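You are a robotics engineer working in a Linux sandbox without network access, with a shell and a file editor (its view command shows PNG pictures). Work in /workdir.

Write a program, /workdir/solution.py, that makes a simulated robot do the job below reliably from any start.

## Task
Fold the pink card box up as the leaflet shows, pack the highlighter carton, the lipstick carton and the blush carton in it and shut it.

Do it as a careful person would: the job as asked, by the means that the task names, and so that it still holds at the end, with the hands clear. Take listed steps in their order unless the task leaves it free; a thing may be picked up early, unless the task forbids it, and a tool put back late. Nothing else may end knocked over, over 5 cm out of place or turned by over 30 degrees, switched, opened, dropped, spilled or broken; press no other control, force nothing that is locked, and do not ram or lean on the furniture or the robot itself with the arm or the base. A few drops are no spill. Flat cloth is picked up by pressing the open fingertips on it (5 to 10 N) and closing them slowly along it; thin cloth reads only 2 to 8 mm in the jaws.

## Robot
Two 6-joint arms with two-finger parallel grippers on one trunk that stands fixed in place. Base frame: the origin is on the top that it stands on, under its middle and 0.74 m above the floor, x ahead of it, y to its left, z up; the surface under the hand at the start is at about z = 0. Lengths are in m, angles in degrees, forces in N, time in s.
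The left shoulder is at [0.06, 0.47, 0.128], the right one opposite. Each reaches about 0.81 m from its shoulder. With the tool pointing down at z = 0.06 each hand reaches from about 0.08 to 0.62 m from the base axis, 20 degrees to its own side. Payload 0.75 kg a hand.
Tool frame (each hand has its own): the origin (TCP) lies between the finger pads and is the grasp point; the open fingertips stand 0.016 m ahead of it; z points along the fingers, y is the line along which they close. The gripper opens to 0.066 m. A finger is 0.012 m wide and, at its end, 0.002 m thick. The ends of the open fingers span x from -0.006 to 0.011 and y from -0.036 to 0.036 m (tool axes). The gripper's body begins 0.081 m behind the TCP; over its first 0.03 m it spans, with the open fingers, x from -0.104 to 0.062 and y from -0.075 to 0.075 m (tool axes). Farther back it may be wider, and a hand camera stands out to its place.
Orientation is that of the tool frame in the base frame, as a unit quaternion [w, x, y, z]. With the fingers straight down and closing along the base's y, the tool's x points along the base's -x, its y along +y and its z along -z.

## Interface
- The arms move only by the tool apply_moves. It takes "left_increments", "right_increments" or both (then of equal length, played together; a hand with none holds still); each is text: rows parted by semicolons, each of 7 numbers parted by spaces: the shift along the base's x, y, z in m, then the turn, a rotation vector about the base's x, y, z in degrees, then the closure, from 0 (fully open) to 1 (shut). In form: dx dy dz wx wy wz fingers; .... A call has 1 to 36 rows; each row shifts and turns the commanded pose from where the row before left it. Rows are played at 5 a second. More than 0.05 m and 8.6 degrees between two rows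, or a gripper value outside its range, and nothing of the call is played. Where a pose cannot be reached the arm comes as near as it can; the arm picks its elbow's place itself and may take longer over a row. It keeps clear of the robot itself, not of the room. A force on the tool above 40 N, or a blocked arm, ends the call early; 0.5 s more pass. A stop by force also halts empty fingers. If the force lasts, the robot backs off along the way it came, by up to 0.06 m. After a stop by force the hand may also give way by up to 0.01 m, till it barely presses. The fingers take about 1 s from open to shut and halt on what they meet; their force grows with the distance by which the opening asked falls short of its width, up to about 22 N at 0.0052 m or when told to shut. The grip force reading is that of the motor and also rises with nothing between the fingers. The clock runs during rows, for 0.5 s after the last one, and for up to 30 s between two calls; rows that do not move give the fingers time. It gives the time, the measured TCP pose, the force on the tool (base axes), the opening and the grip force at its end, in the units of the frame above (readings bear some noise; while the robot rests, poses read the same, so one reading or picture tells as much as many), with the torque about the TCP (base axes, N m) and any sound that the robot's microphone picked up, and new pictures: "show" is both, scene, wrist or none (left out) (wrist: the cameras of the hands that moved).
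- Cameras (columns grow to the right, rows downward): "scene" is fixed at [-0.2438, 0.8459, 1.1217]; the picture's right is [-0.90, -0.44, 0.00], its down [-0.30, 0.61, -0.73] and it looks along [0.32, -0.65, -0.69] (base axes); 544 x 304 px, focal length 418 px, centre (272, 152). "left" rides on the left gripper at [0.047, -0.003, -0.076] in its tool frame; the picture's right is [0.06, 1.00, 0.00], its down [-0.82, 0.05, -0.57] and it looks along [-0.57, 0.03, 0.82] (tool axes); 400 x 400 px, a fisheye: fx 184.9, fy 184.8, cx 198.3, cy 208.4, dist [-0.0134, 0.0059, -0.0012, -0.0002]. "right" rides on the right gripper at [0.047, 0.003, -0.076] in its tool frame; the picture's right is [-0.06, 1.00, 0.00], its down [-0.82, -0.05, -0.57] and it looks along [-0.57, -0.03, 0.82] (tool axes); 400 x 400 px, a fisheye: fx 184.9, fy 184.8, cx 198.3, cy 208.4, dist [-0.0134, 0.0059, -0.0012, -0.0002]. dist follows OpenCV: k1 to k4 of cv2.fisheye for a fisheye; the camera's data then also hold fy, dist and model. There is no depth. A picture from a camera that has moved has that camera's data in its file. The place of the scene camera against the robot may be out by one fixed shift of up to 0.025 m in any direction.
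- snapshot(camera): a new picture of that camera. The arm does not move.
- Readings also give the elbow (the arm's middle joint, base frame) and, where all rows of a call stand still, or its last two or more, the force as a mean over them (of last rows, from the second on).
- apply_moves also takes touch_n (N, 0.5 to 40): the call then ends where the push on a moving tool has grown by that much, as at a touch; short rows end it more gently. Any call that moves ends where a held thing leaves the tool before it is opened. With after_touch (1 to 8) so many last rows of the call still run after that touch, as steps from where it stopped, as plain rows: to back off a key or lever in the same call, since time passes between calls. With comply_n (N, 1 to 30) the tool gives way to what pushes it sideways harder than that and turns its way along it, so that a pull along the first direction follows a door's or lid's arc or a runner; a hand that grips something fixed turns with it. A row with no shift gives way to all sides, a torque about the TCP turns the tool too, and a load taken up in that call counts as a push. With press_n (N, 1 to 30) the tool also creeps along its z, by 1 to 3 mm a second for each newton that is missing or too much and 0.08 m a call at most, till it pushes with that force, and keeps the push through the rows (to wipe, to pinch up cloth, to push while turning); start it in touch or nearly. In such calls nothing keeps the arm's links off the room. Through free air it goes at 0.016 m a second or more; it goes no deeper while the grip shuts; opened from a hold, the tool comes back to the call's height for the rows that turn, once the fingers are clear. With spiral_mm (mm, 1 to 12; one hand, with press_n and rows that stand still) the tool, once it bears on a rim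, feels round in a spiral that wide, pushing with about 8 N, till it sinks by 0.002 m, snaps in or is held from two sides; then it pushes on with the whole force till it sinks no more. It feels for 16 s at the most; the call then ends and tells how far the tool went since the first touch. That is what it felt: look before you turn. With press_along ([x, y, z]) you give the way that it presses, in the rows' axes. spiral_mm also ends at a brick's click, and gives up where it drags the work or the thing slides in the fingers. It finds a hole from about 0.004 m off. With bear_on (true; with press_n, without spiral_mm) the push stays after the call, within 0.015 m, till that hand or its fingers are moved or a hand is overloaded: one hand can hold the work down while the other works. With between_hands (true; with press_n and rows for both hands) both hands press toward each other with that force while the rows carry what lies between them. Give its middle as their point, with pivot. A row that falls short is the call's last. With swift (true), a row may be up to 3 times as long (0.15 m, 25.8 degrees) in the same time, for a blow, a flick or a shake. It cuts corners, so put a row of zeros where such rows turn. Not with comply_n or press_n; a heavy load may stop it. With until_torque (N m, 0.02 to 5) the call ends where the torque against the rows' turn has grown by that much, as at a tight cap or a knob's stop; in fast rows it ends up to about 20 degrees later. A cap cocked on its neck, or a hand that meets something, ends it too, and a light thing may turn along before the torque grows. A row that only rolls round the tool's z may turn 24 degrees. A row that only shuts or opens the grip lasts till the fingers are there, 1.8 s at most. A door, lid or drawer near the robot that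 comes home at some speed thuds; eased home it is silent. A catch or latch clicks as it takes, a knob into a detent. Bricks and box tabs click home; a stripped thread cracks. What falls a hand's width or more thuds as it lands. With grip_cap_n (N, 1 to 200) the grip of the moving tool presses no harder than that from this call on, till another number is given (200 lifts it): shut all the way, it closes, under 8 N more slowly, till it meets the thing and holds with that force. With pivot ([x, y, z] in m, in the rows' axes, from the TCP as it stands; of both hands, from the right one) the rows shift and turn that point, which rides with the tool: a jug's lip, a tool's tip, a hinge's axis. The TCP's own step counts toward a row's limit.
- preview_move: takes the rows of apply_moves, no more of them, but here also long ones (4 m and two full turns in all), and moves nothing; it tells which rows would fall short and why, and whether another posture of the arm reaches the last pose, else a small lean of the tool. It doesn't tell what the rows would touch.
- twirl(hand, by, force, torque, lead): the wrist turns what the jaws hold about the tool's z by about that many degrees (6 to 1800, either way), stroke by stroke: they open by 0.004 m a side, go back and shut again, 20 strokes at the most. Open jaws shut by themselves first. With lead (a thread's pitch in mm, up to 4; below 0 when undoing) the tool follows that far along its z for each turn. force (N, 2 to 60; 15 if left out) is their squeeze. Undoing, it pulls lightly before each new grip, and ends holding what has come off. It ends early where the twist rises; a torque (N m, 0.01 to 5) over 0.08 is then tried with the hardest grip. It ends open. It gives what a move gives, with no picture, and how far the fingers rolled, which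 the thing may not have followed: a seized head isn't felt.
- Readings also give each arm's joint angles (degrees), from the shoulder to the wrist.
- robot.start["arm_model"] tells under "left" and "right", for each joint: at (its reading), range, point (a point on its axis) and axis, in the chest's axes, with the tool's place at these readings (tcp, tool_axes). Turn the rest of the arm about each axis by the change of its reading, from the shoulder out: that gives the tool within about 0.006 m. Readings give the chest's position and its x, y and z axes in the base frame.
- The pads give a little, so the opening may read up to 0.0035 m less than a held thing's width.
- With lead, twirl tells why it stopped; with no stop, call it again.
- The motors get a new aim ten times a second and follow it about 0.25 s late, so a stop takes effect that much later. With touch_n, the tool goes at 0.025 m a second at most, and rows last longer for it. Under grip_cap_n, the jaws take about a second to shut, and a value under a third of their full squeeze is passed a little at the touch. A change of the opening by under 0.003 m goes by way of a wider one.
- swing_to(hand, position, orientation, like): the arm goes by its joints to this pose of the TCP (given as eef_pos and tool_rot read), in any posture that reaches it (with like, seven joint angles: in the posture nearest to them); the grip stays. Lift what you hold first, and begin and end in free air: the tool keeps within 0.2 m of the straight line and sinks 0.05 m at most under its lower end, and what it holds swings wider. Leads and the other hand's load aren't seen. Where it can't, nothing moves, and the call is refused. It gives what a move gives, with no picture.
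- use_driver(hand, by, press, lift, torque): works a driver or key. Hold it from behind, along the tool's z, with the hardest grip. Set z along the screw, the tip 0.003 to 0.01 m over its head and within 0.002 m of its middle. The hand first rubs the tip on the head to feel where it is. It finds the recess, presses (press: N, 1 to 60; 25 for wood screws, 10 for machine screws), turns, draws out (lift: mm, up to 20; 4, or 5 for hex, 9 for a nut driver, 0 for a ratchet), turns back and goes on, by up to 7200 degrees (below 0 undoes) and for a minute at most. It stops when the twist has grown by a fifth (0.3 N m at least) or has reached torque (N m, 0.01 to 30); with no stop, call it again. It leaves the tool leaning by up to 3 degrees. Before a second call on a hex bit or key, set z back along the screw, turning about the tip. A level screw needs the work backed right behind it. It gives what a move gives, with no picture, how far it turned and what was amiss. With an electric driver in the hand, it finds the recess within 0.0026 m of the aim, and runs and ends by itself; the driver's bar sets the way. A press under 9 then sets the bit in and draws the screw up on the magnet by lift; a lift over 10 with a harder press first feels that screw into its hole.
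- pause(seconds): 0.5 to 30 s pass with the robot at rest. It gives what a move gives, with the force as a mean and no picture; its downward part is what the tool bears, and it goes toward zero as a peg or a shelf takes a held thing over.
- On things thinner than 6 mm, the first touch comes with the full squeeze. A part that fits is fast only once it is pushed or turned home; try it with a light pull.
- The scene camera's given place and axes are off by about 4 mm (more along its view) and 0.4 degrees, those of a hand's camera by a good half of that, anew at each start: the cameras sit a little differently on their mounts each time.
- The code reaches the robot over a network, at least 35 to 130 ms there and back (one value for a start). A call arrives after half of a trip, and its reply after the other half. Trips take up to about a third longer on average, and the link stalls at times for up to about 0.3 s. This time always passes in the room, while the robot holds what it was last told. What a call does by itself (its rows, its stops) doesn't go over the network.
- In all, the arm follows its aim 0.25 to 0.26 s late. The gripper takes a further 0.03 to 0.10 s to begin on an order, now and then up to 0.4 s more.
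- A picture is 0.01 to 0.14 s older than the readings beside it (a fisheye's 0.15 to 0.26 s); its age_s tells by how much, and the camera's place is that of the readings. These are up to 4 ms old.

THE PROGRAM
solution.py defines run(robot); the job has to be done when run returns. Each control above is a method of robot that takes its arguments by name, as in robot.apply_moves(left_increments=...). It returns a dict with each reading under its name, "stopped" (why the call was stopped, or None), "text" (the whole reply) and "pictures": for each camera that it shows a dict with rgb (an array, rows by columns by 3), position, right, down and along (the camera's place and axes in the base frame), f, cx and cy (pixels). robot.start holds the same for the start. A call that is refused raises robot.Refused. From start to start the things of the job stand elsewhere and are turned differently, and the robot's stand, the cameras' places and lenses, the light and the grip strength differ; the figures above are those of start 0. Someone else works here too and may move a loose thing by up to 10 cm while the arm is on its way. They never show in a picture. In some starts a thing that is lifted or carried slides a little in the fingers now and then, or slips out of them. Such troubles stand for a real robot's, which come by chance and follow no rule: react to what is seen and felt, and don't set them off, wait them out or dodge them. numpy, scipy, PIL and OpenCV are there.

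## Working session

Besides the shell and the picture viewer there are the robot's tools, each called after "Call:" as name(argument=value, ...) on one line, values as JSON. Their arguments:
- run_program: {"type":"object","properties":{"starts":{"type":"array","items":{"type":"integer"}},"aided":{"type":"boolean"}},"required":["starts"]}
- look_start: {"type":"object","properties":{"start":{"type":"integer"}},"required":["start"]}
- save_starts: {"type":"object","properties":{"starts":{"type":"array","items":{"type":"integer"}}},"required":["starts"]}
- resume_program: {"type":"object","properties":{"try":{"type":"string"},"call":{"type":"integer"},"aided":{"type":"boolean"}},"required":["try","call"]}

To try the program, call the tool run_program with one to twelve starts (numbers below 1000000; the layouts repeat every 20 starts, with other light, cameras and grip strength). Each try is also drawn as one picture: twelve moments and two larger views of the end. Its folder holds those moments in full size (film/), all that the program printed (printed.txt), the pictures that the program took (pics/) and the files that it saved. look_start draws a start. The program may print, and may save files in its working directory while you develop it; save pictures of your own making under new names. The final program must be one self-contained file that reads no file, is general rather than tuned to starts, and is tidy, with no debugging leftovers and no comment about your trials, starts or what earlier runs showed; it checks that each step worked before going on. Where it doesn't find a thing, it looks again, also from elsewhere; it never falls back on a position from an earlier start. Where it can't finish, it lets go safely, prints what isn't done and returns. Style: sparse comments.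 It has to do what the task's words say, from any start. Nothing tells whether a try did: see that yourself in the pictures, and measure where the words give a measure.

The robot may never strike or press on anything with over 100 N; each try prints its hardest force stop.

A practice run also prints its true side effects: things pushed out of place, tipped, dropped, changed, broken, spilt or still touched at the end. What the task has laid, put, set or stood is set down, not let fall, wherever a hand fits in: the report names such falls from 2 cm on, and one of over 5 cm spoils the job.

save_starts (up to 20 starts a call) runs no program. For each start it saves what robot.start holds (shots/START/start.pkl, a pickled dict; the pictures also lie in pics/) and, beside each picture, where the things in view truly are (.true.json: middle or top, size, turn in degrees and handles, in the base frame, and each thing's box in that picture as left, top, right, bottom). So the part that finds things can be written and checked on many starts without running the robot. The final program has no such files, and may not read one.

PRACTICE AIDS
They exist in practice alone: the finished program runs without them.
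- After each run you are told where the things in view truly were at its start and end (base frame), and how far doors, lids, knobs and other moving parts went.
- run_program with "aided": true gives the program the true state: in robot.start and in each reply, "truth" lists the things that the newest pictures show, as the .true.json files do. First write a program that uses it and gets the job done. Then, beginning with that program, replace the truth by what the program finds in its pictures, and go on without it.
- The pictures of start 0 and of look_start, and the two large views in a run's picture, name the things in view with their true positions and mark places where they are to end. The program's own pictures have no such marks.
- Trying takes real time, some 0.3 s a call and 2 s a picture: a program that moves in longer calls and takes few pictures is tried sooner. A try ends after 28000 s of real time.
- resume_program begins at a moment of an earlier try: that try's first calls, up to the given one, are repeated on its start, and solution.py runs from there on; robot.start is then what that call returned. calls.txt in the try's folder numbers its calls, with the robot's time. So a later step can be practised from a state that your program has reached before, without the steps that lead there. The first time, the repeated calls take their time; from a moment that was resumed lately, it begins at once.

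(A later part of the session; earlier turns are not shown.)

```bash
cd /workdir && cat src/see.py src/rig.py
```

```text
# ---------------------------------------------------------------- pictures


class Shot:
    """One picture of a hand's camera, with the posture that it was taken in."""

    def __init__(self, arm, reply):
        picture = reply["pictures"][arm.hand]
        p, R = read_pose(reply, arm.hand)
        self.arm, self.q = arm, arm.q
        self.seat = R.T @ (1000 * np.array(picture["position"]) - p)
        self.axes = R.T @ np.column_stack([picture[k] for k in ("right", "down", "along")])
        self.focal, self.centre = vec(picture["f"], picture["fy"]), vec(picture["cx"], picture["cy"])
        self.lens = [*picture["dist"][::-1], 1]
        self.rgb = gaussian_filter(np.asarray(picture["rgb"], float), (0.7, 0.7, 0)) + 4
        r, g, b = self.rgb.transpose(2, 0, 1)
        light = self.rgb.max(2)
        self.level = np.percentile(light, 85)
        self.lit = light > 0.33 * self.level
        self.tint, self.pink = np.log(r * b / g**2), (r + b - 2 * g) / self.level

    def camera(self, errors=None):
        errors = self.arm.errors if errors is None else errors
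        p, R = fk(self.arm.hand, self.q + errors[:6])
        return p + R @ (self.seat + errors[6:9]), R @ rot(errors[9:]) @ self.axes

    def project(self, points, camera=None):
        eye, axes = camera or self.camera()
        d = (points - eye) @ axes
        across = np.hypot(d[..., 0], d[..., 1]) + 1e-9
        angle = np.arctan2(across, d[..., 2])
        return self.centre + self.focal * d[..., :2] * (angle * np.polyval(self.lens, angle**2) / across)[..., None]

    def on_plane(self, pixels, z):
        eye, axes = self.camera()
        d = (pixels - self.centre) / self.focal
        angle = norm(d) / np.polyval(self.lens, norm(d) ** 2)
        rays = np.column_stack([unit(d) * np.sin(angle)[:, None], np.cos(angle)]) @ axes.T
        return eye + rays * ((z - eye[2]) / np.minimum(rays[:, 2], -0.05))[:, None]

    @cached_property
    def card(self):
        """+1 where pink card shows, -1 where something else does, 0 where it is too dark to tell."""
        plain = np.percentile(self.tint[self.lit], 15)
        return np.where(self.tint > plain + 0.27, 1.0, -1.0) * self.lit

    @cached_property
    def cuts(self):
        """High along thin lines that are less pink than their surroundings, as the card's cut edges are."""
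        return gaussian_filter(cv2.morphologyEx(self.tint, cv2.MORPH_BLACKHAT, np.ones((7, 7))) * self.lit, 1)


def sample(image, pixels, order=1):
    return map_coordinates(image, [pixels[..., 1], pixels[..., 0]], order=order)


def to_base(points, pose):
    x, y, yaw, z, roll, pitch = (*pose, 0, 0, 0)[:6]
    return points @ (rz(yaw) @ ry(pitch) @ rx(roll)).T + vec(x, y, z)


def rim(outline, spacing=5):
    corners = np.array(outline, float)
    corners = corners if cv2.contourArea(np.float32(corners), True) > 0 else corners[::-1]
    sides = [np.linspace(a, b, math.ceil(norm(b - a) / spacing), False) for a, b in zip(corners, np.roll(corners, -1, 0))]
    return np.insert(np.vstack(sides), 2, CARD / 2, 1)


RIMS = {name: rim(panel.outline) for name, panel in PANELS.items()}


def faces(eye, pose, angles):
    """The rim of each panel's face that is turned toward the eye, in the base frame."""
    rims = []
    for name, (R, p) in frames(angles).items():
        points = RIMS[name] @ R.T + p
        a, b = to_base(np.array([points[0], points[0] + R[:, 2]]), pose)
        rims.append(to_base(points + np.tanh((eye - a) @ (b - a) / 10) * CARD / 2 * R[:, 2], pose))
    return rims


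def silhouette(shot, pose, angles, zoom=1):
    camera = shot.camera()
    mask = np.zeros(zoom * np.array(shot.lit.shape), np.uint8)
    for points in faces(camera[0], pose, angles):
        cv2.fillPoly(mask, [np.int32(16 * zoom * np.clip(shot.project(points, camera), -400, 800))], 1, shift=4)
    return mask


def agreement(shot, pose, angles):
    return shot.card[silhouette(shot, pose, angles, 2)[::2, ::2] > 0].sum()


def edge_points(eye, pose, angles, part=0.5):
    return np.vstack([r + part * (np.roll(r, -1, 0) - r) for r in faces(eye, pose, angles)])


def match_edges(shot, pose, angles, reach):
    """For the model's outline: which points have a card edge nearby, where it is, its normal, and the share found."""
    camera = shot.camera()
    at, ahead = (shot.project(edge_points(camera[0], pose, angles, part), camera) for part in (0.5, 0.6))
    normal = unit(ahead - at)[:, ::-1] * (1, -1)
    mask = silhouette(shot, pose, angles, 2)
    cover = [sum(sample(mask, 2 * (at + side * d * normal), 0) for d in (1, 3, 5)) for side in (1, -1)]
    normal[cover[0] > 0] *= -1
    steps = np.arange(-reach - 3, reach + 3.1, 0.5)
    lines = at[:, None] + steps[:, None] * normal[:, None]
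    card = sample(shot.card, lines, 0)
    fall = -gaussian_filter1d(sample(shot.pink, lines), 1.5, order=1, mode="nearest")
    before, here, after = fall[:, 5:-7], fall[:, 6:-6], fall[:, 7:-5]
    edge = (here >= before) & (here > after) & (here > 0.012) & (card[:, :-12] > 0) & (card[:, 12:] < 0)
    best = np.arange(len(at)), np.where(edge, here / (1 + abs(steps[6:-6]) / reach), 0).argmax(1)
    offset = steps[6:-6][best[1]] + 0.25 * (before - after)[best] / ((before - 2 * here + after)[best] - 1e-9)
    outer = (np.minimum(*cover) == 0) & (np.maximum(*cover) == 3)
    visible = outer & (card[:, len(steps) // 2 - 6 : len(steps) // 2 + 7 : 6] != 0).all(1)
    found = outer & edge.any(1)
    return found, (at + offset[:, None] * normal)[found], normal[found], (found & visible).sum() / max(visible.sum(), 40)


def refine(shot, pose, angles, free=(), reaches=(8, 4, 2.5)):
    """Fits the pose and the free hinges to the card's edges; also gives the share of the outline that was found."""
    n = len(pose)
    x = vec(*pose, *(angles.get(name, 0) for name in free))
    leeway = vec(*(20, 20, 8, 20, 5, 5)[:n], *[4] * len(free))
    camera = shot.camera()

    def split(x):
        return x[:n], {**angles, **dict(zip(free, x[n:]))}

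    for reach in reaches:
        found, seen, normal, _ = match_edges(shot, *split(x), reach)

        def misfit(y):
            pixels = shot.project(edge_points(camera[0], *split(y))[found], camera)
            return np.r_[((pixels - seen) * normal).sum(1), (y - x) / leeway]

        x = least_squares(misfit, x, loss="cauchy", f_scale=reach / 5, x_scale=leeway, max_nfev=6).x
    return *split(x), match_edges(shot, *split(x), 2)[3]


def spread(angles):
    points = []
    for name, (R, p) in frames(angles).items():
        middle = RIMS[name].mean(0)
        points.append((middle + 0.85 * (RIMS[name][::7] - middle)) @ R.T + p)
    return np.vstack(points)


def search(shot, around, angles, shift, turn):
    """The best few poses on a grid, by how much of the model falls on card."""
    points, card = spread(angles), gaussian_filter(shot.card, 2.5)
    grid = np.mgrid[-shift : shift + 1 : 8, -shift : shift + 1 : 8, :1].reshape(3, -1).T
    ranked = []
    for yaw in around[2] + np.arange(-turn, turn + 1, 4):
        scores = sample(card, shot.project(to_base(points, (*around[:2], yaw)) + grid[:, None]), 0).mean(1)
        ranked.append((scores.max(), *(around[:2] + grid[scores.argmax(), :2]), wrap(yaw)))
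    peaks = [r for i, r in enumerate(ranked) if r == max(ranked[max(0, i - 2) : i + 3])]
    return [vec(*r[1:]) for r in sorted(peaks, reverse=True)[:4]]


def find_blank(shot, around=None):
    """Pose of the flat blank as an uncalibrated camera sees it, and the share of its outline that was found."""
    if around is None:
        rows, columns = np.nonzero(cv2.erode(np.uint8(shot.card > 0), np.ones((21, 21))))
        if not len(rows):
            return None, 0
        middle = np.median(shot.on_plane(np.column_stack([columns, rows]), 0), 0)
        guesses = search(shot, middle, {}, 120, 180)
    else:
        guesses = search(shot, around, {}, 56, 12)[:1]
    fits = [refine(shot, (*guess, 0, 0, 0), {}, reaches=(14, 10, 6, 4, 2.5))[::2] for guess in guesses]
    return max(fits, key=lambda fit: fit[1])


def likeness(shot, pose, angles, name):
    score = agreement(shot, pose, angles)
    if name.endswith("ear"):
        R, p = frames(angles)[name]
        top = RIMS[name][(abs(RIMS[name][:, 1]) > 132) & (abs(RIMS[name][:, 0]) > 80)]
        score += 1500 * sample(shot.cuts, shot.project(to_base(top @ R.T + p, pose))).mean()
    return score


def find_box(shot, pose, angles, unsure):
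    """Pose and hinge angles of the partly folded box, starting from what is expected."""

    def settle(pose, angles):
        for _ in range(2):
            pose = refine(shot, pose, angles, reaches=(10, 5))[0]
            for name in unsure:
                swing = range(-69, 112, 3) if name.endswith("ear") else range(0, 109, 3)
                near = sorted(swing, key=lambda a: abs(a - angles.get(name, 0)))
                angles = max(({**angles, name: a} for a in near), key=lambda trial: likeness(shot, pose, trial, name))
        return refine(shot, pose, angles, [name for name, a in angles.items() if a or name in unsure], (5, 3, 2.5))

    fits = [settle(pose, angles)]
    if fits[0][2] < 0.85:
        fits += [settle(guess, angles) for guess in search(shot, pose, angles, 128, 108)]
    return max(fits, key=lambda fit: fit[2])


def calibrate(arms, sightings):
    """Fits each arm's joint offsets and camera mount, and the blank's pose, to pictures of the flat blank."""
    matches = []
    for shot, pose in sightings:
        found, seen, normal, _ = match_edges(shot, pose, {}, 2)
        matches.append((shot, edge_points(1e3 * Z, (0, 0, 0), {})[found], seen, normal))
    leeway = np.tile((1.5, 1, 1, 3, 2, 3, 3, 3, 3, 0.25, 0.25, 0.25), 2)

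    def misses(x):
        errors, bloom = dict(zip(HANDS, x[:24].reshape(2, 12))), dict(zip(HANDS, x[27:]))
        return [
            ((shot.project(to_base(points, x[24:27]), shot.camera(errors[shot.arm.hand])) - seen) * normal).sum(1)
            + bloom[shot.arm.hand]
            for shot, points, seen, normal in matches
        ]

    x = np.r_[np.zeros(24), sightings[-1][1][:3], 0, 0]
    for loss, scale in (("soft_l1", 5), ("cauchy", 0.5)):
        x = least_squares(lambda x: np.concatenate([*misses(x), x[:24] / leeway]), x, loss=loss, f_scale=scale).x
    for hand, errors in zip(HANDS, x[:24].reshape(2, 12)):
        arms[hand].errors = errors
    return x[24:27], [np.median(abs(miss)) for miss in misses(x)]


# ---------------------------------------------------------------- cartons

Carton = namedtuple("Carton", "length width height period shade place")
CARTONS = {
    "lipstick": Carton(80, 24, 22, 180, lambda rgb: -np.log(rgb[..., 2]), -3),
    "highlighter": Carton(56, 56, 18, 90, lambda rgb: np.log(rgb.min(2)), 46),
    "blush": Carton(50, 50, 18, 90, lambda rgb: np.log(rgb[..., 2] / rgb[..., 1]), -49),
}
BOARD, VIEW = 8, 120


def top_view(shot, carton, pose, floor, pitch):
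    """The carton's own shade over the plane of its top, with the print closed over, and where that plane is in clear view."""
    grid = to_base(pitch * np.mgrid[-VIEW : VIEW + 1, -VIEW : VIEW + 1, :1][..., 0].T, (*pose, floor + carton.height))
    pixels = shot.project(grid)
    blot = cv2.getStructuringElement(cv2.MORPH_ELLIPSE, (int(9 / pitch) | 1,) * 2)
    view = cv2.morphologyEx(np.float32(sample(carton.shade(shot.rgb), pixels)), cv2.MORPH_CLOSE, blot)
    clear = (pixels[..., 1] < 155) & (norm(pixels - shot.centre) < 185) & (grid[..., 0] < 480) & (norm(grid) > 100)
    return view, np.float32(clear)


def spot_carton(shot, carton, around, floor):
    """The rectangle of the carton's size that stands out best on all four sides: its contrast and pose."""
    images = top_view(shot, carton, (*around[:2], 0), floor, 2.0)
    a, b = carton.length // 2, carton.width // 2
    ranked = []
    for yaw in range(0, carton.period, 5):
        turn = cv2.getRotationMatrix2D((VIEW, VIEW), yaw, 1)
        view, clear = (cv2.warpAffine(image, turn, image.shape, borderMode=cv2.BORDER_REPLICATE) for image in images)
        quarter = cv2.blur(view, (a // 2 - 2 | 1, b // 2 - 2 | 1))
        inside = [np.roll(quarter, (i * (b // 4), j * (a // 4)), (0, 1)) for i in (1, -1) for j in (1, -1)]
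        outside = [np.roll(cv2.blur(view, (3, b | 1)), i * (a // 2 + 4), 1) for i in (1, -1)]
        outside += [np.roll(cv2.blur(view, (a | 1, 3)), i * (b // 2 + 4), 0) for i in (1, -1)]
        _, contrast, _, (u, v) = cv2.minMaxLoc((np.min(inside, 0) - np.max(outside, 0)) * clear)
        ranked.append((contrast, *to_base(2 * vec(u - VIEW, v - VIEW, 0), (*around[:2], yaw))[:2], yaw))
    contrast, *pose = max(ranked)
    return contrast, vec(*pose)


def measure_carton(shot, carton, pose, floor):
    """Pose of a carton seen from above, and by how much its edges lie outside the expected ones."""
    half, steps = vec(carton.length, carton.width) / 2, np.arange(-7, 7.1, 0.2)
    for _ in range(3):
        view, edges, twist = top_view(shot, carton, pose, floor, 0.5)[0], [], 0
        for k in range(4):
            along = np.linspace(-0.7, 0.7, 9) * half[1 - k % 2]
            lines = (half[k % 2] + steps)[:, None] * heading(90 * k) + along[:, None, None] * heading(90 * k + 90)
            edge = steps[gaussian_filter1d(sample(view, VIEW + 2 * lines), 4, order=1, mode="nearest").argmin(1)]
            twist -= np.median(edge[5:] - edge[:4]) / (along[5] - along[0]) * half[1 - k % 2] ** 2 / (2 * half @ half)
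            edges.append(edge)
        out = np.median(edges, 1)
        pose = pose + rz(pose[2]) @ vec(*(out[:2] - out[2:]) / 2, math.degrees(twist))
    return pose, np.array(edges)


# ---------------------------------------------------------------- moving and looking

ORIGIN = np.zeros(3)
LENS = vec(43, 0, -91.5)
# Sideways offset from the blank, lean bearing, tilt and camera bearing, for the left hand.
SURVEY = (
    (50, 110, 25, -30), (50, 90, 35, 0), (50, 180, 15, 60), (50, 45, 35, 120),
    (50, 135, 35, 180), (0, 180, 25, 210), (50, 90, 35, 265), (-50, 45, 35, 240),
)


class Rig:
    """Both arms. Ways are given in the box's frame unless another is named."""

    def __init__(self, robot):
        self.robot, self.reply, self.heard = robot, robot.start, ""
        self.arms = {hand: Arm(hand, robot.start) for hand in HANDS}
        self.box, self.angles = ORIGIN, {}

    def call(self, control, **options):
        try:
            self.reply = getattr(self.robot, control)(**options)
            self.heard += str(self.reply.get("heard", ""))
            stopped = self.reply["stopped"]
        except self.robot.Refused as refusal:
            stopped = f"refused: {refusal}"
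        for arm in self.arms.values():
            (arm.sync if stopped else arm.read)(self.reply)
        if stopped:
            raise (Slip if "held thing" in stopped else Trouble)(stopped)

    def play(self, ways, step=30, rest=0, learn=0, frame=None, **options):
        frame = self.box if frame is None else frame
        plans = {hand: self.arms[hand].plan([way.seen_from(frame) for way in ways[hand]], step) for hand in ways}
        count = max(map(len, plans.values())) + rest
        for first in range(0, count, 36):
            rows = {
                hand + "_increments": ";".join(
                    self.arms[hand].row(*plan[min(i, len(plan) - 1)]) for i in range(first, min(count, first + 36))
                )
                for hand, plan in plans.items()
            }
            self.call("apply_moves", **rows, **(options if first + 36 >= count else {}))
        for hand in plans:
            self.arms[hand].learn(learn)

    def go(self, hand, *ways, **options):
        self.play({hand: ways}, **options)

    def local(self, point):
        return rz(-self.box[2]) @ (point - vec(*self.box[:2], 0))

    def anchor(self, hand):
        arm = self.arms[hand]
        p, R = arm.command
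        turn = np.roll(Rotation.from_matrix(R).as_quat(), 1)
        self.call("swing_to", hand=hand, position=(p / 1000).tolist(), orientation=turn.tolist())
        arm.adrift = False

    def rise(self, hand, z=110):
        arm = self.arms[hand]
        p = arm.tip(q=arm.goal)
        return [Way(p), Way(p + 8 * Z, step=4), Way(vec(*p[:2], max(z, p[2] + 8)), step=20)] if p[2] < z else []

    def park(self, *hands):
        hands = hands or HANDS
        home = {hand: Way(vec(260, 280 * s, 160), aim(90 * s, 5, 180)) for hand, s in SIGN.items()}
        self.play({hand: [*self.rise(hand), home[hand]] for hand in hands}, frame=ORIGIN, learn=0.3)
        for hand in hands:
            if self.arms[hand].adrift:
                self.anchor(hand)

    def let_go(self):
        for _ in range(3):
            with suppress(Trouble):
                gaps = {hand: min(STROKE, arm.opening + 24) if arm.grips() else arm.gap for hand, arm in self.arms.items()}
                self.play({hand: [Way(), Way(gap=gaps[hand])] for hand in HANDS}, rest=2, grip_cap_n=200)
                return self.park()

    def shoot(self, hand, spot, distance, toward, tilt, camera):
        """A picture of a spot in the base frame; the hand leans toward its shoulder as far as reach demands."""
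        arm = self.arms[hand]
        home = bearing(shoulder(hand) - spot)
        for extra in range(0, 41, 8):
            R = rot(extra * heading(home + 90)) @ aim(toward, tilt, camera)
            at = spot - R @ (LENS + distance * Z)
            if arm.reaches(at, R):
                break
        self.go(hand, *self.rise(hand), Way(at, R, STROKE), rest=2, frame=ORIGIN, show="wrist")
        return Shot(arm, self.reply)

    def survey(self):
        """Finds the flat blank and calibrates both arms on it."""
        sightings, around = [], None
        for hand, s in SIGN.items():
            for spot in ((230, -30), (230, 80), (300, -120)) if around is None else ():
                pose, share = find_blank(self.shoot(hand, vec(*spot, 0), 290, 90 * s, 15, 90 * s))
                if share > 0.7:
                    around = pose[:3]
                    break
            for aside, toward, tilt, camera in SURVEY if around is not None else ():
                spot = vec(265, to_base(55 * X, around)[1] + aside * s, 0)
                with suppress(OutOfReach):
                    shot = self.shoot(hand, spot, 245, toward * s, tilt, camera * s)
                    pose, share = find_blank(shot, around)
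                    if share < 0.8:
                        pose, share = find_blank(shot)
                    if share > 0.8:
                        sightings.append((shot, pose))
            self.park(hand)
        if min(sum(shot.arm is arm for shot, _ in sightings) for arm in self.arms.values()) < 5:
            return False
        self.box, misses = calibrate(self.arms, sightings)
        return max(misses) < 0.8

    def look(self, hand, x=50, unsure=(), lean=None):
        """Measures the box's pose and hinges, from other places and with the other hand if need be."""
        middle = vec(250, 30, 0)
        tries = (hand, to_base(x * X, self.box), 270), (hand, middle, 330), (OTHER[hand], middle, 330)
        for hand, spot, distance in tries:
            s, yaw = SIGN[hand], self.box[2]
            camera = wrap(yaw + 90, 180, 135 * s)
            toward, tilt = (yaw + lean, 25) if lean is not None and distance < 300 else (90 * s, 10)
            shot = self.shoot(hand, spot, distance, toward, tilt, camera)
            pose, angles, share = find_box(shot, self.box, self.angles, unsure)
            self.park(hand)
            if share > 0.72:
                self.box, self.angles = pose, angles
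                return shot
        raise Trouble("the box is not to be seen as it should be")

    def hold(self, force, **spots):
        """Presses shut fingers on the card."""
        spots = {hand: (vec(*at, 3), R) for hand, (at, R) in spots.items()}
        self.play({h: [Way(at + 100 * Z, R, 0), Way(at + 12 * Z, step=20)] for h, (at, R) in spots.items()}, learn=0.3)
        self.play({h: [Way(at, step=5), Way(push=-0.7 * force * Z)] for h, (at, _) in spots.items()})
        for _ in range(3):
            lack = {hand: force + 3 - self.arms[hand].force[2] for hand in spots}
            if max(map(abs, lack.values())) < 3:
                break
            self.play({hand: [Way(push=self.arms[hand].push - 0.8 * lack[hand] * Z)] for hand in spots})

    def grip(self, hand, at, R, gap, above=60):
        """Takes an upright panel between the fingers."""
        self.go(hand, Way(at - above * R[:, 2], R, gap), Way(at, step=14), learn=0.3)
        self.go(hand, Way(gap=0), rest=1)
        if not self.arms[hand].grips():
            raise Trouble(f"the {hand} hand closed on nothing")
```

```bash
cd /workdir && cat src/job.py src/dev.py mk pr
```

```text
# ---------------------------------------------------------------- the job

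# Poses of the box (x, y, yaw) at which the hands can do each fold, and a clear route for turning it between them.
FOR_SIDES, FOR_BACK_EARS, FOR_FRONT = vec(162, 9, 0), vec(255, 50, 104), vec(265, 50, 72)
FOR_FLAP, FOR_WINGS, FOR_PACKING = vec(285, -64, 95), vec(172, 12, 0), vec(240, 20, 80)
ROUTE = vec((164, 32, 18), (170, 52, 32), (190, 62, 45), (225, 55, 62))
FRONT = ("front wall", "wall top", "inner wall")
COVER = ("back wall", "lid", "flap")


def ray(out, a):
    return heading(out) * cos(a) + Z * sin(a)


def finger_toward(R, out):
    return np.sign(R[:, 1] @ heading(out))


class Job(Rig):
    def steps(self):
        return [
            ("finding the flat box", self.survey),
            ("raising the right side", lambda: self.side("right")),
            ("raising the left side", lambda: self.side("left")),
            ("turning in the back ears", lambda: self.ears("back")),
            ("turning in the front ears", lambda: self.ears("front")),
            ("rolling over and locking the front wall", self.front),
            ("folding the lid's flap", self.flap),
            ("folding the left wing", lambda: self.wing("left")),
            ("folding the right wing", lambda: self.wing("right")),
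            ("raising the back wall", self.back),
            *((f"packing the {name} carton", lambda name=name: self.pack(name)) for name in CARTONS),
            ("shutting the lid", self.shut),
        ]

    def angle(self, name):
        return self.angles.get(name, 0)

    def bring(self, station, slack, hand, x):
        for _ in range(5):
            if norm((self.box - station)[:2]) < slack and abs(self.box[2] - station[2]) < slack / 2:
                return
            (self.carry if self.angle("left side") > 70 else self.drag)(station)
            self.look(hand, x)
        raise Trouble("the box does not come to where the hands can fold it")

    def drag(self, station):
        R = aim(0, 0, 180)
        spots = {"left": (20, 112), "right": (20, -112) if self.angle("right side") < 10 else (180, -70)}
        self.hold(8, **{hand: (at, R) for hand, at in spots.items()})
        move = station - self.box
        move += np.clip(0.1 * move, -3, 3)
        poses = np.linspace(self.box, self.box + move, int(max(norm(move[:2]) / 6, abs(move[2]) / 2)) + 2)[1:]
        ways = {h: [Way(vec(*at, 3), R, push=self.arms[h].push).seen_from(p) for p in poses] for h, at in spots.items()}
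        self.play(ways, rest=1, frame=ORIGIN)
        self.box = station
        self.park()

    def carry(self, station):
        at, R = vec(0, 91, 32), aim(0, 0, 0)
        self.grip("left", at, R, 44)
        low, high = sorted((self.box[2], station[2]))
        between = sorted((p for p in ROUTE if low + 3 < p[2] < high - 3), key=lambda p: abs(p[2] - self.box[2]))
        for self.box in (*between, station):
            self.go("left", Way(at, R), step=12)
        self.go("left", Way(gap=30), rest=1)
        self.park("left")

    def pry(self, hand, hinge, out, length, camera, force, top=50, fade=1):
        """Lifts a flat panel by friction: one fingertip pushes on its cut edge and swings it about the hinge."""
        arm, o, R = self.arms[hand], heading(out), aim(out, 5, camera)
        finger = finger_toward(R, out)
        way = partial(Way, R=R, gap=STROKE, finger=finger)
        edge = vec(*hinge, 0) + length * o
        at = edge + 7 * o + 5 * Z
        self.go(hand, way(edge + 16 * o + 100 * Z), way(edge + 16 * o + 18 * Z, step=20), way(at, step=6), learn=0.6)
        free = arm.force[2]
        for _ in range(12):
            tip = self.local(arm.tip(finger))
            down = np.clip(tip[2] - 1, 0.7, 2.2)
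            closer = np.clip((tip - edge) @ o - 2.5 - 0.6 * (tip[2] - down), -1, down) if tip[2] > 2 else 0
            at = at - down * Z - closer * o
            self.go(hand, way(at))
            if arm.force[2] > free + 2.5:
                break
        pivot, r = vec(*hinge, at[2]), length - 3
        self.go(hand, way(pivot + r * o, push=-5 * o - Z, step=3), way(push=-force * o - 2 * Z))
        for arc in ((2, 4, 6, 9, 13, 17), (22, 27, 32, 38, 44, 50)):
            pushes = {a: 1.5 * ray(out, a + 90) - force * (1 - (1 - fade) * a / top) * ray(out, a) for a in vec(*arc) * top / 50}
            self.go(hand, *(way(pivot + r * ray(out, a), push=push) for a, push in pushes.items()))
        half, low = ray(out, 0.56 * top), ray(out, 0.3 * top)
        eased = way(pivot + r * half, push=-0.7 * fade * force * half, step=5)
        self.go(hand, eased, way(pivot + length * low, step=5), way(pivot + (length + 8) * low))

    def fold(self, hand, hinge, out, length, camera, top, start=13):
        """Gets a finger behind a lifted panel and folds it far enough past its place to allow for springing back."""
        o, pivot, R, r = heading(out), vec(*hinge, CARD / 2), aim(out, 6, camera), 0.75 * length
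        low = min(length * sin(start) - 2, length - r)

        def way(a, at, **more):
            lean, gap = np.interp(a, (40, 110), (6, 19)), np.interp(a, (50, 130), (STROKE, 30))
            return Way(at, aim(out, lean, camera), gap, finger_toward(R, out), **more)

        def edge(a):
            return pivot + length * ray(out, a) + np.interp(a, (35, 75), (low, length - r)) * R[:, 2]

        def face(a, force, **more):
            return way(a, pivot + r * ray(out, a) - CARD / 2 * ray(out, a + 90), push=force * ray(out, a + 90), **more)

        self.go(hand, way(0, edge(start) + 20 * (o + Z)), way(0, edge(start) + 14 * o + 5 * Z, step=6), learn=0.8)
        self.go(hand, way(0, edge(start) + 8 * o, step=4))
        for arc in (np.linspace(start, 50, 8), (60, 70, 80, 90)):
            self.go(hand, *(way(a, edge(a), push=2 * ray(out, a + 90) - np.interp(a, (25, 50), (5, 0)) * ray(out, a)) for a in arc))
        if top < 110:
            self.go(hand, face(top, 2))
            away = r * ray(out, 75), r * ray(out, 60) + 9 * o, r * ray(out, 45) + 18 * o, 45 * o + 70 * Z
        else:
            for arc in (range(100, 151, 10), (160, 168)):
                self.go(hand, *(face(a, 3) for a in arc))
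            self.go(hand, face(top, 5, step=2), rest=2)
            away = *(r * ray(out, a) - 2 * ray(out, a + 90) for a in range(160, 70, -15)), 12 * o + r * Z, 12 * o + 70 * Z
        self.go(hand, *(way(top, pivot + p) for p in away))

    def side(self, hand):
        s, name = SIGN[hand], hand + " side"
        self.bring(FOR_SIDES, 5 if hand == "right" else 9, hand, 50)
        self.hold(20, **{OTHER[hand]: ((0, -37 * s), aim(-90 * s, 18, 113 * s))})
        self.pry(hand, (15, 91 * s), 90 * s, 53, 180, 15)
        self.fold(hand, (15, 91 * s), 90 * s, 53, 180, 175)
        self.park()
        self.check(hand, 40, {name: 88, f"{hand} back ear": -40, f"{hand} front ear": -40})
        return self.angle(name) > 80

    def ear(self, hand, name):
        s, e = SIGN[name.split()[0]], np.sign(PANELS[name].hinge[0])

        def way(a):
            b = 90 - e * (90 + s * a)
            return Way(vec(62.8 * e, 91 * s, 35) + 47 * heading(b), aim(0, 0, b))

        start = self.angle(name)
        self.grip(hand, *way(start)[:2], 30)
        for arc in (np.linspace(start, max(start, 60), 17), np.linspace(max(start, 60), 168, 17)):
            self.go(hand, *map(way, arc[1:]))
        self.go(hand, *map(way, np.linspace(168, 85, 13)[1:]), Way(gap=20), Way(), Way(way(85).at + 60 * Z, step=15))

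    def ears(self, end):
        hand, station, spot = {
            "back": ("left", FOR_BACK_EARS, ((-88, 0), aim(180, 15, 0))),
            "front": ("right", FOR_FRONT, ((92, 0), aim(0, 15, 180))),
        }[end]
        names = [f"{side} {end} ear" for side in HANDS]
        self.bring(station, 8, hand, 0)
        self.hold(12, **{OTHER[hand]: spot})
        for name in names:
            if self.angle(name) < 74:
                self.ear(hand, name)
        self.park()
        self.check(hand, 0, dict.fromkeys(names, 85))
        return min(map(self.angle, names)) > 74

    def raise_front(self, y, start):
        pivot, below = vec(-65.5, y, CARD / 2), min(15, 109 * sin(start) - 2.5)

        def edge(a, off=0):
            return pivot + 105 * ray(180, a) - (off + 3) * X - below * Z

        R = aim(180, 15, 90)
        self.go("right", Way(edge(start, 24) + 20 * Z, R, 0), Way(edge(start, 16) + 5 * Z, step=6), learn=0.8)
        self.go("right", Way(edge(start, 10), step=4))
        for arc in (np.linspace(start, 25, 6), range(30, 61, 5), range(65, 91, 5)):
            self.go("right", *(Way(edge(a), aim(180, 19, 90), push=1.5 * X, step=10) for a in arc))

    def roll_front(self, y):
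        pivot, R = vec(-63, y, 54), aim(0, 0, 90)
        way = partial(Way, finger=finger_toward(R, 0))

        def rolling(a):
            at = pivot + (30 + (a - 95) / 9) * ray(180, a)
            return way(at, aim(180, 19 * (180 - a) / 85, 90), np.clip(a - 100, 0, 62), push=3 * ray(180, a + 70), step=10)

        self.go("right", Way(rolling(95).at, push=3 * X, step=6))
        for arc in ((110, 125, 140), (155, 170, 180)):
            self.go("right", *map(rolling, arc))
        self.go("right", way(pivot + 40 * ray(180, 198), gap=60, push=-3 * Z, step=5))
        for arc in ((205, 212), (220, 230)):
            self.go("right", *(way(pivot + 40 * ray(180, a), gap=5 - 40 * cos(a), push=-3 * Z, step=5) for a in arc))

    def lock_front(self, y):
        """Pinches the inner wall against the front wall, low down, and pushes its tabs into their slots."""
        R = aim(0, 4, 90)
        self.go("right", Way(vec(-38, y, 10), R, 32, finger_toward(R, 0), step=5))
        for gap in (24, 0, 0):
            with suppress(Slip):
                self.go("right", Way(vec(-62.5 + gap / 3, y, 10), R, gap), rest=1)
        self.go("right", Way(R=aim(0, 0, 90)), rest=2, grip_cap_n=6)
        for force in (5, 10, 15):
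            if self.heard.count("click") < 2:
                self.go("right", Way(vec(-62.5, y, 8), push=-force * Z))
        self.go("right", Way(gap=30), rest=1, grip_cap_n=200)

    def front(self):
        self.bring(FOR_FRONT, 8, "right", 0)
        self.hold(22, left=((0, 10), aim(0, 15, 180)))
        self.pry("right", (-65.5, 10), 180, 109.3, 90, 15, top=36, fade=0.45)
        # With the side held upright, the ears stop the front wall and the next crease takes the bend.
        self.go("left", *self.rise("left", 80), frame=ORIGIN)
        self.grip("left", vec(25, 91, 30), aim(0, 12, 180), 36, 50)
        self.go("left", Way(push=-6 * Z))
        self.heard = ""
        self.raise_front(-22, 9)
        self.roll_front(-22)
        self.lock_front(-22)
        self.park("right")
        self.let_go()
        self.check("right", 0, dict(zip(FRONT, (90, 84, 96))), unsure=FRONT[:1])
        return self.heard.count("click") >= 2 and self.angle("front wall") > 82

    def flap(self):
        self.bring(FOR_FLAP, 6, "left", 120)
        self.hold(27, right=((139, 25), aim(180, 22, 14)))
        self.pry("left", (240.7, 35), 0, 45, 90, 25)
        # The flap keeps some spring: that is what holds the lid shut.
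        self.fold("left", (240.7, 35), 0, 45, 90, 100)
        self.park()
        self.check("left", 150, {"flap": 48}, lean=0)
        return self.angle("flap") > 36

    def wing(self, hand):
        s, name = SIGN[hand], hand + " wing"
        self.bring(FOR_WINGS, 7, hand, 110)
        self.hold(22, **{OTHER[hand]: ((185, -38 * s), aim(-90 * s, 18, 115 * s))})
        self.pry(hand, (200, 87.2 * s), 90 * s, 45.2, 180, 15)
        self.fold(hand, (200, 87.2 * s), 90 * s, 45.2, 180, 171)
        self.park()
        self.check(hand, 110, {name: 92})
        return self.angle(name) > 85

    def lift_lid(self):
        """Breaks the back wall's crease by lifting the lid at its left wing."""

        def way(a):
            return Way(on_panel("lid", (203, 86.3, 24), {"back wall": 1.1 * a, "lid": -0.1 * a}), aim(0, 15 - a, 0))

        self.grip("left", *way(0)[:2], 30, 70)
        self.go("left", *map(way, np.linspace(0, 55, 15)[1:]))
        at, R = way(20)[:2]
        self.go("left", *map(way, np.linspace(55, 20, 8)[1:]), Way(gap=24), Way(), Way(at - 70 * R[:, 2], step=15))

    def behind_lid(self, a, off=0, above=0, **more):
        R = aim(0, 0, 270)
        at = vec(67.5 + off, 48, above - np.interp(a, (50, 85), (14, 20))) + 175 * ray(0, a)
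        return Way(at, R, STROKE, finger_toward(R, 0), **more)

    def raise_lid(self, start):
        self.go("left", self.behind_lid(start, 30, 75), self.behind_lid(start, 30, step=15), learn=0.3)
        for arc in (np.linspace(start, 60, 10), range(65, 91, 5)):
            self.go("left", *(self.behind_lid(a, push=-0.7 * X, step=12) for a in arc))

    def back(self):
        self.bring(FOR_PACKING, 8, "left", 90)
        self.hold(15, right=((8, -45), aim(180, 20, 14)))
        self.lift_lid()
        self.raise_lid(18)
        self.go("left", *map(self.behind_lid, range(82, 29, -8)), self.behind_lid(34, 25), self.behind_lid(34, 25, 80))
        self.park()
        self.check("left", 50, {"back wall": 31})
        return self.angle("back wall") > 22

    def find_carton(self, name):
        carton = CARTONS[name]
        for x, y in ((190, -280), (60, -280), (330, -280), (200, -150), (200, -360), (250, 0)):
            contrast, pose = spot_carton(self.shoot("right", vec(x, y, 0), 270, 0, 0, 270), carton, (x, y), BOARD)
            for _ in range(3):
                if contrast < 0.15:
                    break
                camera = wrap(pose[2], carton.period, 215)
                shot = self.shoot("right", vec(*pose[:2], 0), 200, 0, 0, camera)
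                contrast, seen = spot_carton(shot, carton, pose, BOARD)
                seen, excess = measure_carton(shot, carton, seen, BOARD)
                if contrast > 0.15 and norm((seen - pose)[:2]) < 20 and abs(excess).max() < 6:
                    return vec(*seen[:2], wrap(seen[2], carton.period, camera))
                pose = seen
        raise Trouble(f"the {name} carton is not to be seen")

    def pack(self, name):
        carton, arm = CARTONS[name], self.arms["right"]
        self.bring(FOR_PACKING, 25, "left", 50)
        pose = self.find_carton(name)
        at, R = vec(*pose[:2], BOARD + 5), aim(0, 0, pose[2])
        self.go("right", Way(at + 50 * Z, R, STROKE), Way(at + 30 * Z), frame=ORIGIN, learn=0.8)
        self.go("right", Way(at, step=10), frame=ORIGIN)
        self.go("right", Way(gap=0))
        if abs(arm.opening + 1 - carton.width) > 4:
            raise Trouble(f"the {name} carton is not in the hand")
        place = vec(1.6, carton.place, arm.tip()[2] - BOARD + CARD)
        self.go("right", Way(at + 20 * Z, step=10), Way(at + 68 * Z), frame=ORIGIN)
        self.go("right", Way(place + 74 * Z, aim(0, 0, carton.period)))
        self.go("right", Way(place + 10 * Z, step=15), learn=0.8)
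        self.go("right", Way(place, step=4))
        self.go("right", Way(gap=min(STROKE, carton.width + 12)), rest=1)
        shot = self.look("right", 0)
        contrast, pose = spot_carton(shot, carton, self.box, CARD)
        return contrast > 0.15 and norm(self.local(vec(*pose[:2], place[2])) - place) < 8

    def shut(self):
        self.bring(FOR_PACKING, 12, "left", 50)
        at = vec(-65, -57, 56)
        self.go("right", Way(at + 60 * Z, aim(180, 35, 0), 44), Way(at + 10 * Z, step=15), learn=0.3)
        self.go("right", Way(at, step=4), Way(push=-14 * Z))
        edge = on_panel("lid", (240.7, 0, 0), self.angles)
        self.raise_lid(bearing((edge[0] - 65.5, edge[2])))
        rear = finger_toward(aim(0, 0, 270), 0)

        def outside(name, x, lid, flap, wall):
            R, p = frames(dict(zip(COVER, (wall, lid + 90 - wall, flap))))[name]
            return R @ vec(x, 48, 0) + p, R[:, 2]

        def on_lid(lid, tilt, gap=STROKE, x=220, force=1, wall=90, step=None):
            at, inward = outside("lid", x, lid, 0, wall)
            return Way(at, aim(0, tilt, 270), gap, rear, force * inward, step)

        def on_flap(lid, flap, tilt, gap=52, wall=86):
            at, inward = outside("flap", 266, lid, flap, wall)
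            return Way(at, aim(0, tilt, 270), gap, -rear, (flap - 40) / 18 * inward, 6)

        for arc in (range(5, 26, 5), (30, 35, 40)):
            self.go("left", *(on_lid(a, 0.75 * a) for a in arc))
        self.go("left", on_lid(42, 30, 44), rest=1)
        # The front finger curls the flap in while the rear one stays on the lid.
        curl = (42, 49, 16, 44, 89), (46, 60, 11, 46, 88), (50, 72, 2, 50), (55, 85, -5), (60, 96, -10)
        for stage in (*curl, (63, 102, -12), (68, 102, -12), (74, 102, -12)):
            self.go("left", on_flap(*stage))
        self.go("left", on_lid(76, -6, 60, 193, wall=86), on_lid(77, 0, STROKE, 193, wall=86))
        for a in (80, 84, 87, 89):
            self.go("left", on_lid(a, 4, STROKE, 193, 4, 88, 3))
        self.park("left")
        self.park()
        self.check("right", 0, dict(zip(COVER, (88, 92, 88))), unsure=COVER[:2])
        return self.angle("back wall") + self.angle("lid") > 175

    def check(self, hand, x, expected, unsure=None, lean=None):
        self.angles.update(expected)
        self.look(hand, x, unsure or list(expected), lean)

    def work(self, steps):
        for done, (name, step) in enumerate(steps):
            for _ in range(3):
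                try:
                    if step():
                        break
                except Trouble as trouble:
                    print(f"{name}: {trouble}")
                    self.let_go()
            else:
                self.let_go()
                return print("Not done:", "; ".join(name for name, _ in steps[done:]))
        print("The box is folded, packed and shut.")


def run(robot):
    job = Job(robot)
    job.let_go()
    job.work(job.steps())


import pickle,copy,sys,traceback,time as _time
np.set_printoptions(precision=1, suppress=True, linewidth=200)
class D: log=[]; n=0; T={}; job=None; step=0; t0=_time.time(); pts={}
def tname(t): return t['name'].replace('pink card box ','').replace('lid flap','flap').replace('lid wing','wing')
def short(n): return ''.join(w[0] for w in n.split())
def truth(r):
    o=[]
    for t in r.get('truth',[]):
        t=dict(t); nm=tname(t); old=D.T.get(nm); D.T[nm]=t
        if nm=='pink card box' or 'carton' in nm and 'goal' not in nm or 'board' in nm:
            if not old or norm(np.array(old['said'][0])-t['centre'])>0.0015 or old['said'][1]!=(t['yaw'],t.get('tilt',0)):
                o.insert(0,'%s(%s %d/%d)'%(nm[:4],' '.join('%d'%round(v*1000) for v in t['centre']),wrap(t['yaw']+90),t.get('tilt',0))); t['said']=(t['centre'],(t['yaw'],t.get('tilt',0)))
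            else: t['said']=old['said']
        elif 'now' in t:
            t['said']=old['said'] if old else 0
            if abs(t['now']-t['said'])>1.5: o.append('%s=%.0f'%(short(nm),t['now'])); t['said']=t['now']
    return ' '.join(o)
def state(s): return copy.deepcopy(dict({k:v for k,v in vars(s).items() if k not in('robot','reply','arms')},arms={h:vars(a) for h,a in s.arms.items()}))
_call,_row=Rig.call,Arm.row
def row(s,q,gap,push,point): D.pts[s.hand]=point; return _row(s,q,gap,push,point)
Arm.row=row
def call(s,control,**k):
    if D.log: D.log[-1]['next']=D.step
    f=sys._getframe(1)
    while f.f_code.co_name in('play','go'): f=f.f_back
    tag=f.f_code.co_name; before=s.reply; goal={h:a.goal for h,a in s.arms.items()}
    try: return _call(s,control,**k)
    finally:
        r=s.reply; D.n+=r is not before; hs=[h for h in HANDS if h+'_increments' in k]; msg='#%d %s'%(D.n,tag); Rb=rz(-s.box[2])
        for h in hs:
            a=s.arms[h]; t=[p+R@D.pts[h] for p,R in (a.pose(a.q),a.pose(goal[h]))]; b=s.local(t[0])
            msg+=' |%s%s e%s F%s'%(h[0],b if b[2]<8 else b.round().astype(int),Rb@(t[0]-t[1]),(Rb@r.get(h+'_mean force',r[h+'_contact_force'])).round().astype(int))
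            if abs(a.opening-a.gap)>(.5 if a.gap<1 else 3): msg+=' o%.1f'%a.opening
        extra=[l[:110] for l in r['text'].split('\n') if not l.startswith(('left_','right_','chest','time','left joints','right joints','taken','stops so'))]
        print(' '.join(msg.split()).replace('[ ','['),extra or '',truth(r))
        D.log.append(dict(r,tag=tag,n=D.n,step=D.step,goal=goal,moved=hs,state=state(s),T={k:{f:t[f] for f in('now','said','centre','yaw','tilt') if f in t} for k,t in D.T.items()}))
Rig.call=call
_play=Rig.play
def play(s,*a,**k):
    if D.log: D.log[-1]['after']=state(s)
    return _play(s,*a,**k)
Rig.play=play
def spy(name,say):
    f=globals()[name]
    def g(*a,**k):
        r=f(*a,**k); print(' ',name,say(r,*a)); D.log[-1].setdefault('vision',[]).append((name,[x for x in a if not isinstance(x,(Shot,Carton))] if name!='calibrate' else None,copy.deepcopy(r))); return r
    globals()[name]=g
def tbox(): t=D.T.get('pink card box'); return vec(1000*t['centre'][0],1000*t['centre'][1],wrap(t['yaw']+90)) if t else np.nan
def spies():
    spy('find_blank',lambda r,*a:'%s %.2f'%r)
    spy('calibrate',lambda r,arms,s:'%s err %s\n   %s\n   %s\n   %s'%(r[0],r[0]-tbox(),*(np.round(v,2).tolist() for v in (r[1],arms['left'].errors,arms['right'].errors))))
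    spy('find_box',lambda r,*a:'%s err %s share %.2f '%(r[0],r[0]-tbox(),r[2])+' '.join('%s=%.0f(%.0f)'%(short(k),v,D.T.get(k,{}).get('now',np.nan)) for k,v in r[1].items()))
    spy('spot_carton',lambda r,*a:'%.2f %s'%r); spy('measure_carton',lambda r,*a:'%s %s'%r)
def numbered(i,name,f):
    def g(): D.step=i; print('== %d %s t=%.0f'%(i,name,D.job.reply['time'])); r=f(); print('== ->',r); return r
    return name,g
def run(robot):
    spies(); job=D.job=Job(robot)
    try:
        if STATE:
            D.n,D.T=STATE['n'],STATE['T']; st=STATE['state']
            for h,v in st.pop('arms').items(): vars(job.arms[h]).update(v); job.arms[h].read(robot.start)
            vars(job).update(st)
        else: truth(robot.start); job.let_go()
        main(job,[numbered(i,*s) for i,s in enumerate(job.steps())])
    except Exception: print(traceback.format_exc())
    finally: pickle.dump(D.log,open('log.pkl','wb')); print('t=%.0f real %.0f'%(job.reply['time'],_time.time()-D.t0)+'\n'*2500)
def main(job,steps): job.work(steps[FIRST:LAST])
#!/usr/bin/env python3
# ./mk final | ./mk [RUN_startN:CALL] [FIRST-LAST] [exp ...]
import sys,glob,pickle,re,numpy as np
a=sys.argv[1:]; st='None'; first,last=0,None
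src=''.join(open(f'src/{f}.py').read() for f in('kin','arm','box','see','rig','job'))
if a==['final']: open('solution.py','w').write(src); sys.exit()
if a and ':' in a[0]:
    run,n=a.pop(0).split(':'); L=pickle.load(open(sorted(glob.glob(f'runs/{run}')or glob.glob(f'runs/{run}*'))[-1]+'/log.pkl','rb')); e=[e for e in L if e['n']==int(n)][-1]
    np.set_printoptions(precision=9); first=e.get('next',e['step']); st=repr(dict(n=e['n'],T=e['T'],state=e.get('after',e['state']))).replace('array(','np.array(')
if a and re.fullmatch(r'\d*-\d*',a[0]): f,l=a.pop(0).split('-'); first=int(f) if f else first; last=int(l)+1 if l else None
open('solution.py','w').write(src+''.join(open(f).read() for f in ['src/dev.py']+[f'exp/{x}.py' for x in a])+f'\nFIRST,LAST={first},{last}\nSTATE={st}\n'); print('steps',first,last)
#!/bin/bash
d=$(ls -d runs/${1}* | tail -1); echo $d; grep -v -e '^=====' -e '^$' -e '^#[0-9]* _' -e '^box' -e ' feel ' -e 'snap scene *$' $d/printed.txt | sed -z 's/ *\n  ^/ ^/g' | cut -c1-${2:-260}
```

```bash
cd /workdir && cat exp/f1.py; ls tools runs | head -100; cat tools/lib.py; cat tools/cal4.py | head -70; grep -h "out of reach" runs/032*/printed.txt | head -5
```

```text
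def main(job,steps):
    job.work(steps[:1])
    for name in CARTONS:
        with suppress(Trouble): print(name,job.find_carton(name),D.T.get(name+' carton',{}).get('said'))
    job.park('right'); job.bring(FOR_SIDES,5,'right',50); job.look('left')
runs:
002_start0
003_start0
004_start10
004_start17
004_start2
005_start2
006_start2
007_start2
008_start2
009_start2
010_start2
011_start2
012_start2
013_start2
014_start2
015_start2
016_start2
017_start2
018_start2
019_start2
020_start2
021_start2
022_start2
023_start2
024_start2
025_start2
026_start2
027_start2
028_start2
029_start2
030_start2
031_start2
032_start0
032_start10
032_start17
032_start18
032_start3
032_start8

tools:
ba.py
cal2.py
cal3.py
cal4.py
cam.py
design.py
dry.py
dry_old.py
errs.py
errs2.py
fing.py
flatfit.py
kp.py
kp2.py
leaf.py
lib.py
rect.py
shutgeo.py
side.py
stiff.py
tcal.py
tcart.py
terect.py
top.py
trk.py
trk2.py
trk3.py
trk4.py
truthfit.py
import pickle,glob,time,sys,json
exec(compile(''.join(open(f'/workdir/src/{f}.py').read() for f in('kin','arm','box','see')),'lib','exec'))
np.set_printoptions(precision=2,suppress=True,linewidth=200)
def tangles(T): return {k.replace('lid flap','flap').replace('lid wing','wing'):t['now'] for k,t in T.items() if 'now' in t}
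def draw(shot,pose,angles,z=2,edges=True):
    im=cv2.resize(np.uint8(np.clip((shot.rgb-4)*210/shot.level,0,255)),None,fx=z,fy=z,interpolation=cv2.INTER_CUBIC)
    c=shot.camera(); P=lambda u:np.int32(16*(np.clip(u,-400,800)*z+(z-1)/2))
    for p in faces(c[0],pose,angles): cv2.polylines(im,[P(shot.project(p))],True,(0,0,255),1,cv2.LINE_AA,4)
    if edges:
        for u in match_edges(shot,pose,angles,2)[1]: cv2.circle(im,tuple(map(int,P(u))),20,(0,255,0),-1,cv2.LINE_AA,4)
    return im
def sheet(ims,name,n=2):
    ims=list(ims); ims+=[0*ims[0]]*(-len(ims)%n); cv2.imwrite(f'/workdir/v/{name}.png',np.vstack([np.hstack(ims[i:i+n]) for i in range(0,len(ims),n)])[...,::-1])
def load(run): return pickle.load(open(sorted(glob.glob(f'/workdir/runs/{run}')or glob.glob(f'/workdir/runs/{run}*'))[-1]+'/log.pkl','rb'))
def shot_of(e,errors=None):
    h=list(e['pictures'])[0]; a=Arm(h,e); a.errors=e['state']['arms'][h]['errors'] if errors is None else errors; return Shot(a,e)
from cal3 import *
for st in (0,10,18):
    x,_=solve(D[st],dict(base=3,tilt=.4)); print(st,x[-3:]-Q[st],x[13:18],x[N+13:N+18]); o=[]
    for k,(J,b) in enumerate(zip(*D[st])):
        i=int(abs(J[:,N]).sum()>0); Jq=J[:,i*N:i*N+6]; o.append((i,np.linalg.solve(Jq.T@Jq+np.eye(6)*4,Jq.T@(b-J@x))))
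    l=[v for i,v in o if i==0]; r=[v for i,v in o if i]
    for a,b in zip(l,[np.zeros(6)]*(len(l)-len(r))+r): print(' '.join('%5.2f'%v for v in a),' | ',' '.join('%5.2f'%v for v in b))
print(np.sqrt(np.diag(np.linalg.inv(Jq.T@Jq))))
s=pickle.load(open('../shots/0/start.pkl','rb'))
for st in (0,10,17):
    s=pickle.load(open(f'../shots/{st}/start.pkl','rb')); print([ (j['point'],j['axis']) for j in (s['arm_model']['right']['joints'] if 'joints' in s['arm_model']['right'] else [])][:2], s['chest position'])
#45 shoot |r[-95 150 122] e[34.4 -20.8 13.4] F[-4 -8 -2] ["right hand out of reach, approached as far as the arm can: row 8 (row 8: the arm would meet the robot's body; "] 
#46 shoot |r[-96 151 130] e[299. 66.8 21.9] F[3 7 2] ["right hand out of reach, approached as far as the arm can: row 5 (row 5: the arm would meet the robot's body; "] 
#47 shoot |r[158 -41 187] e[236.2 127.8 8.9] F[-4 -3 -1] ['right hand out of reach, approached as far as the arm can: row 21 (row 21: the arm is stretched; short by 0.01'] 
#45 shoot |r[-141 120 122] e[38.4 -11. 13.1] F[0 -10 -2] ["right hand out of reach, approached as far as the arm can: row 8 (row 8: the arm would meet the robot's body; "] 
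#46 shoot |r[-141 120 130] e[241.4 211.6 75. ] F[0 -1 0] ["right hand out of reach, approached as far as the arm can: row 5 (row 5: the arm would meet the robot's body; "] 
```

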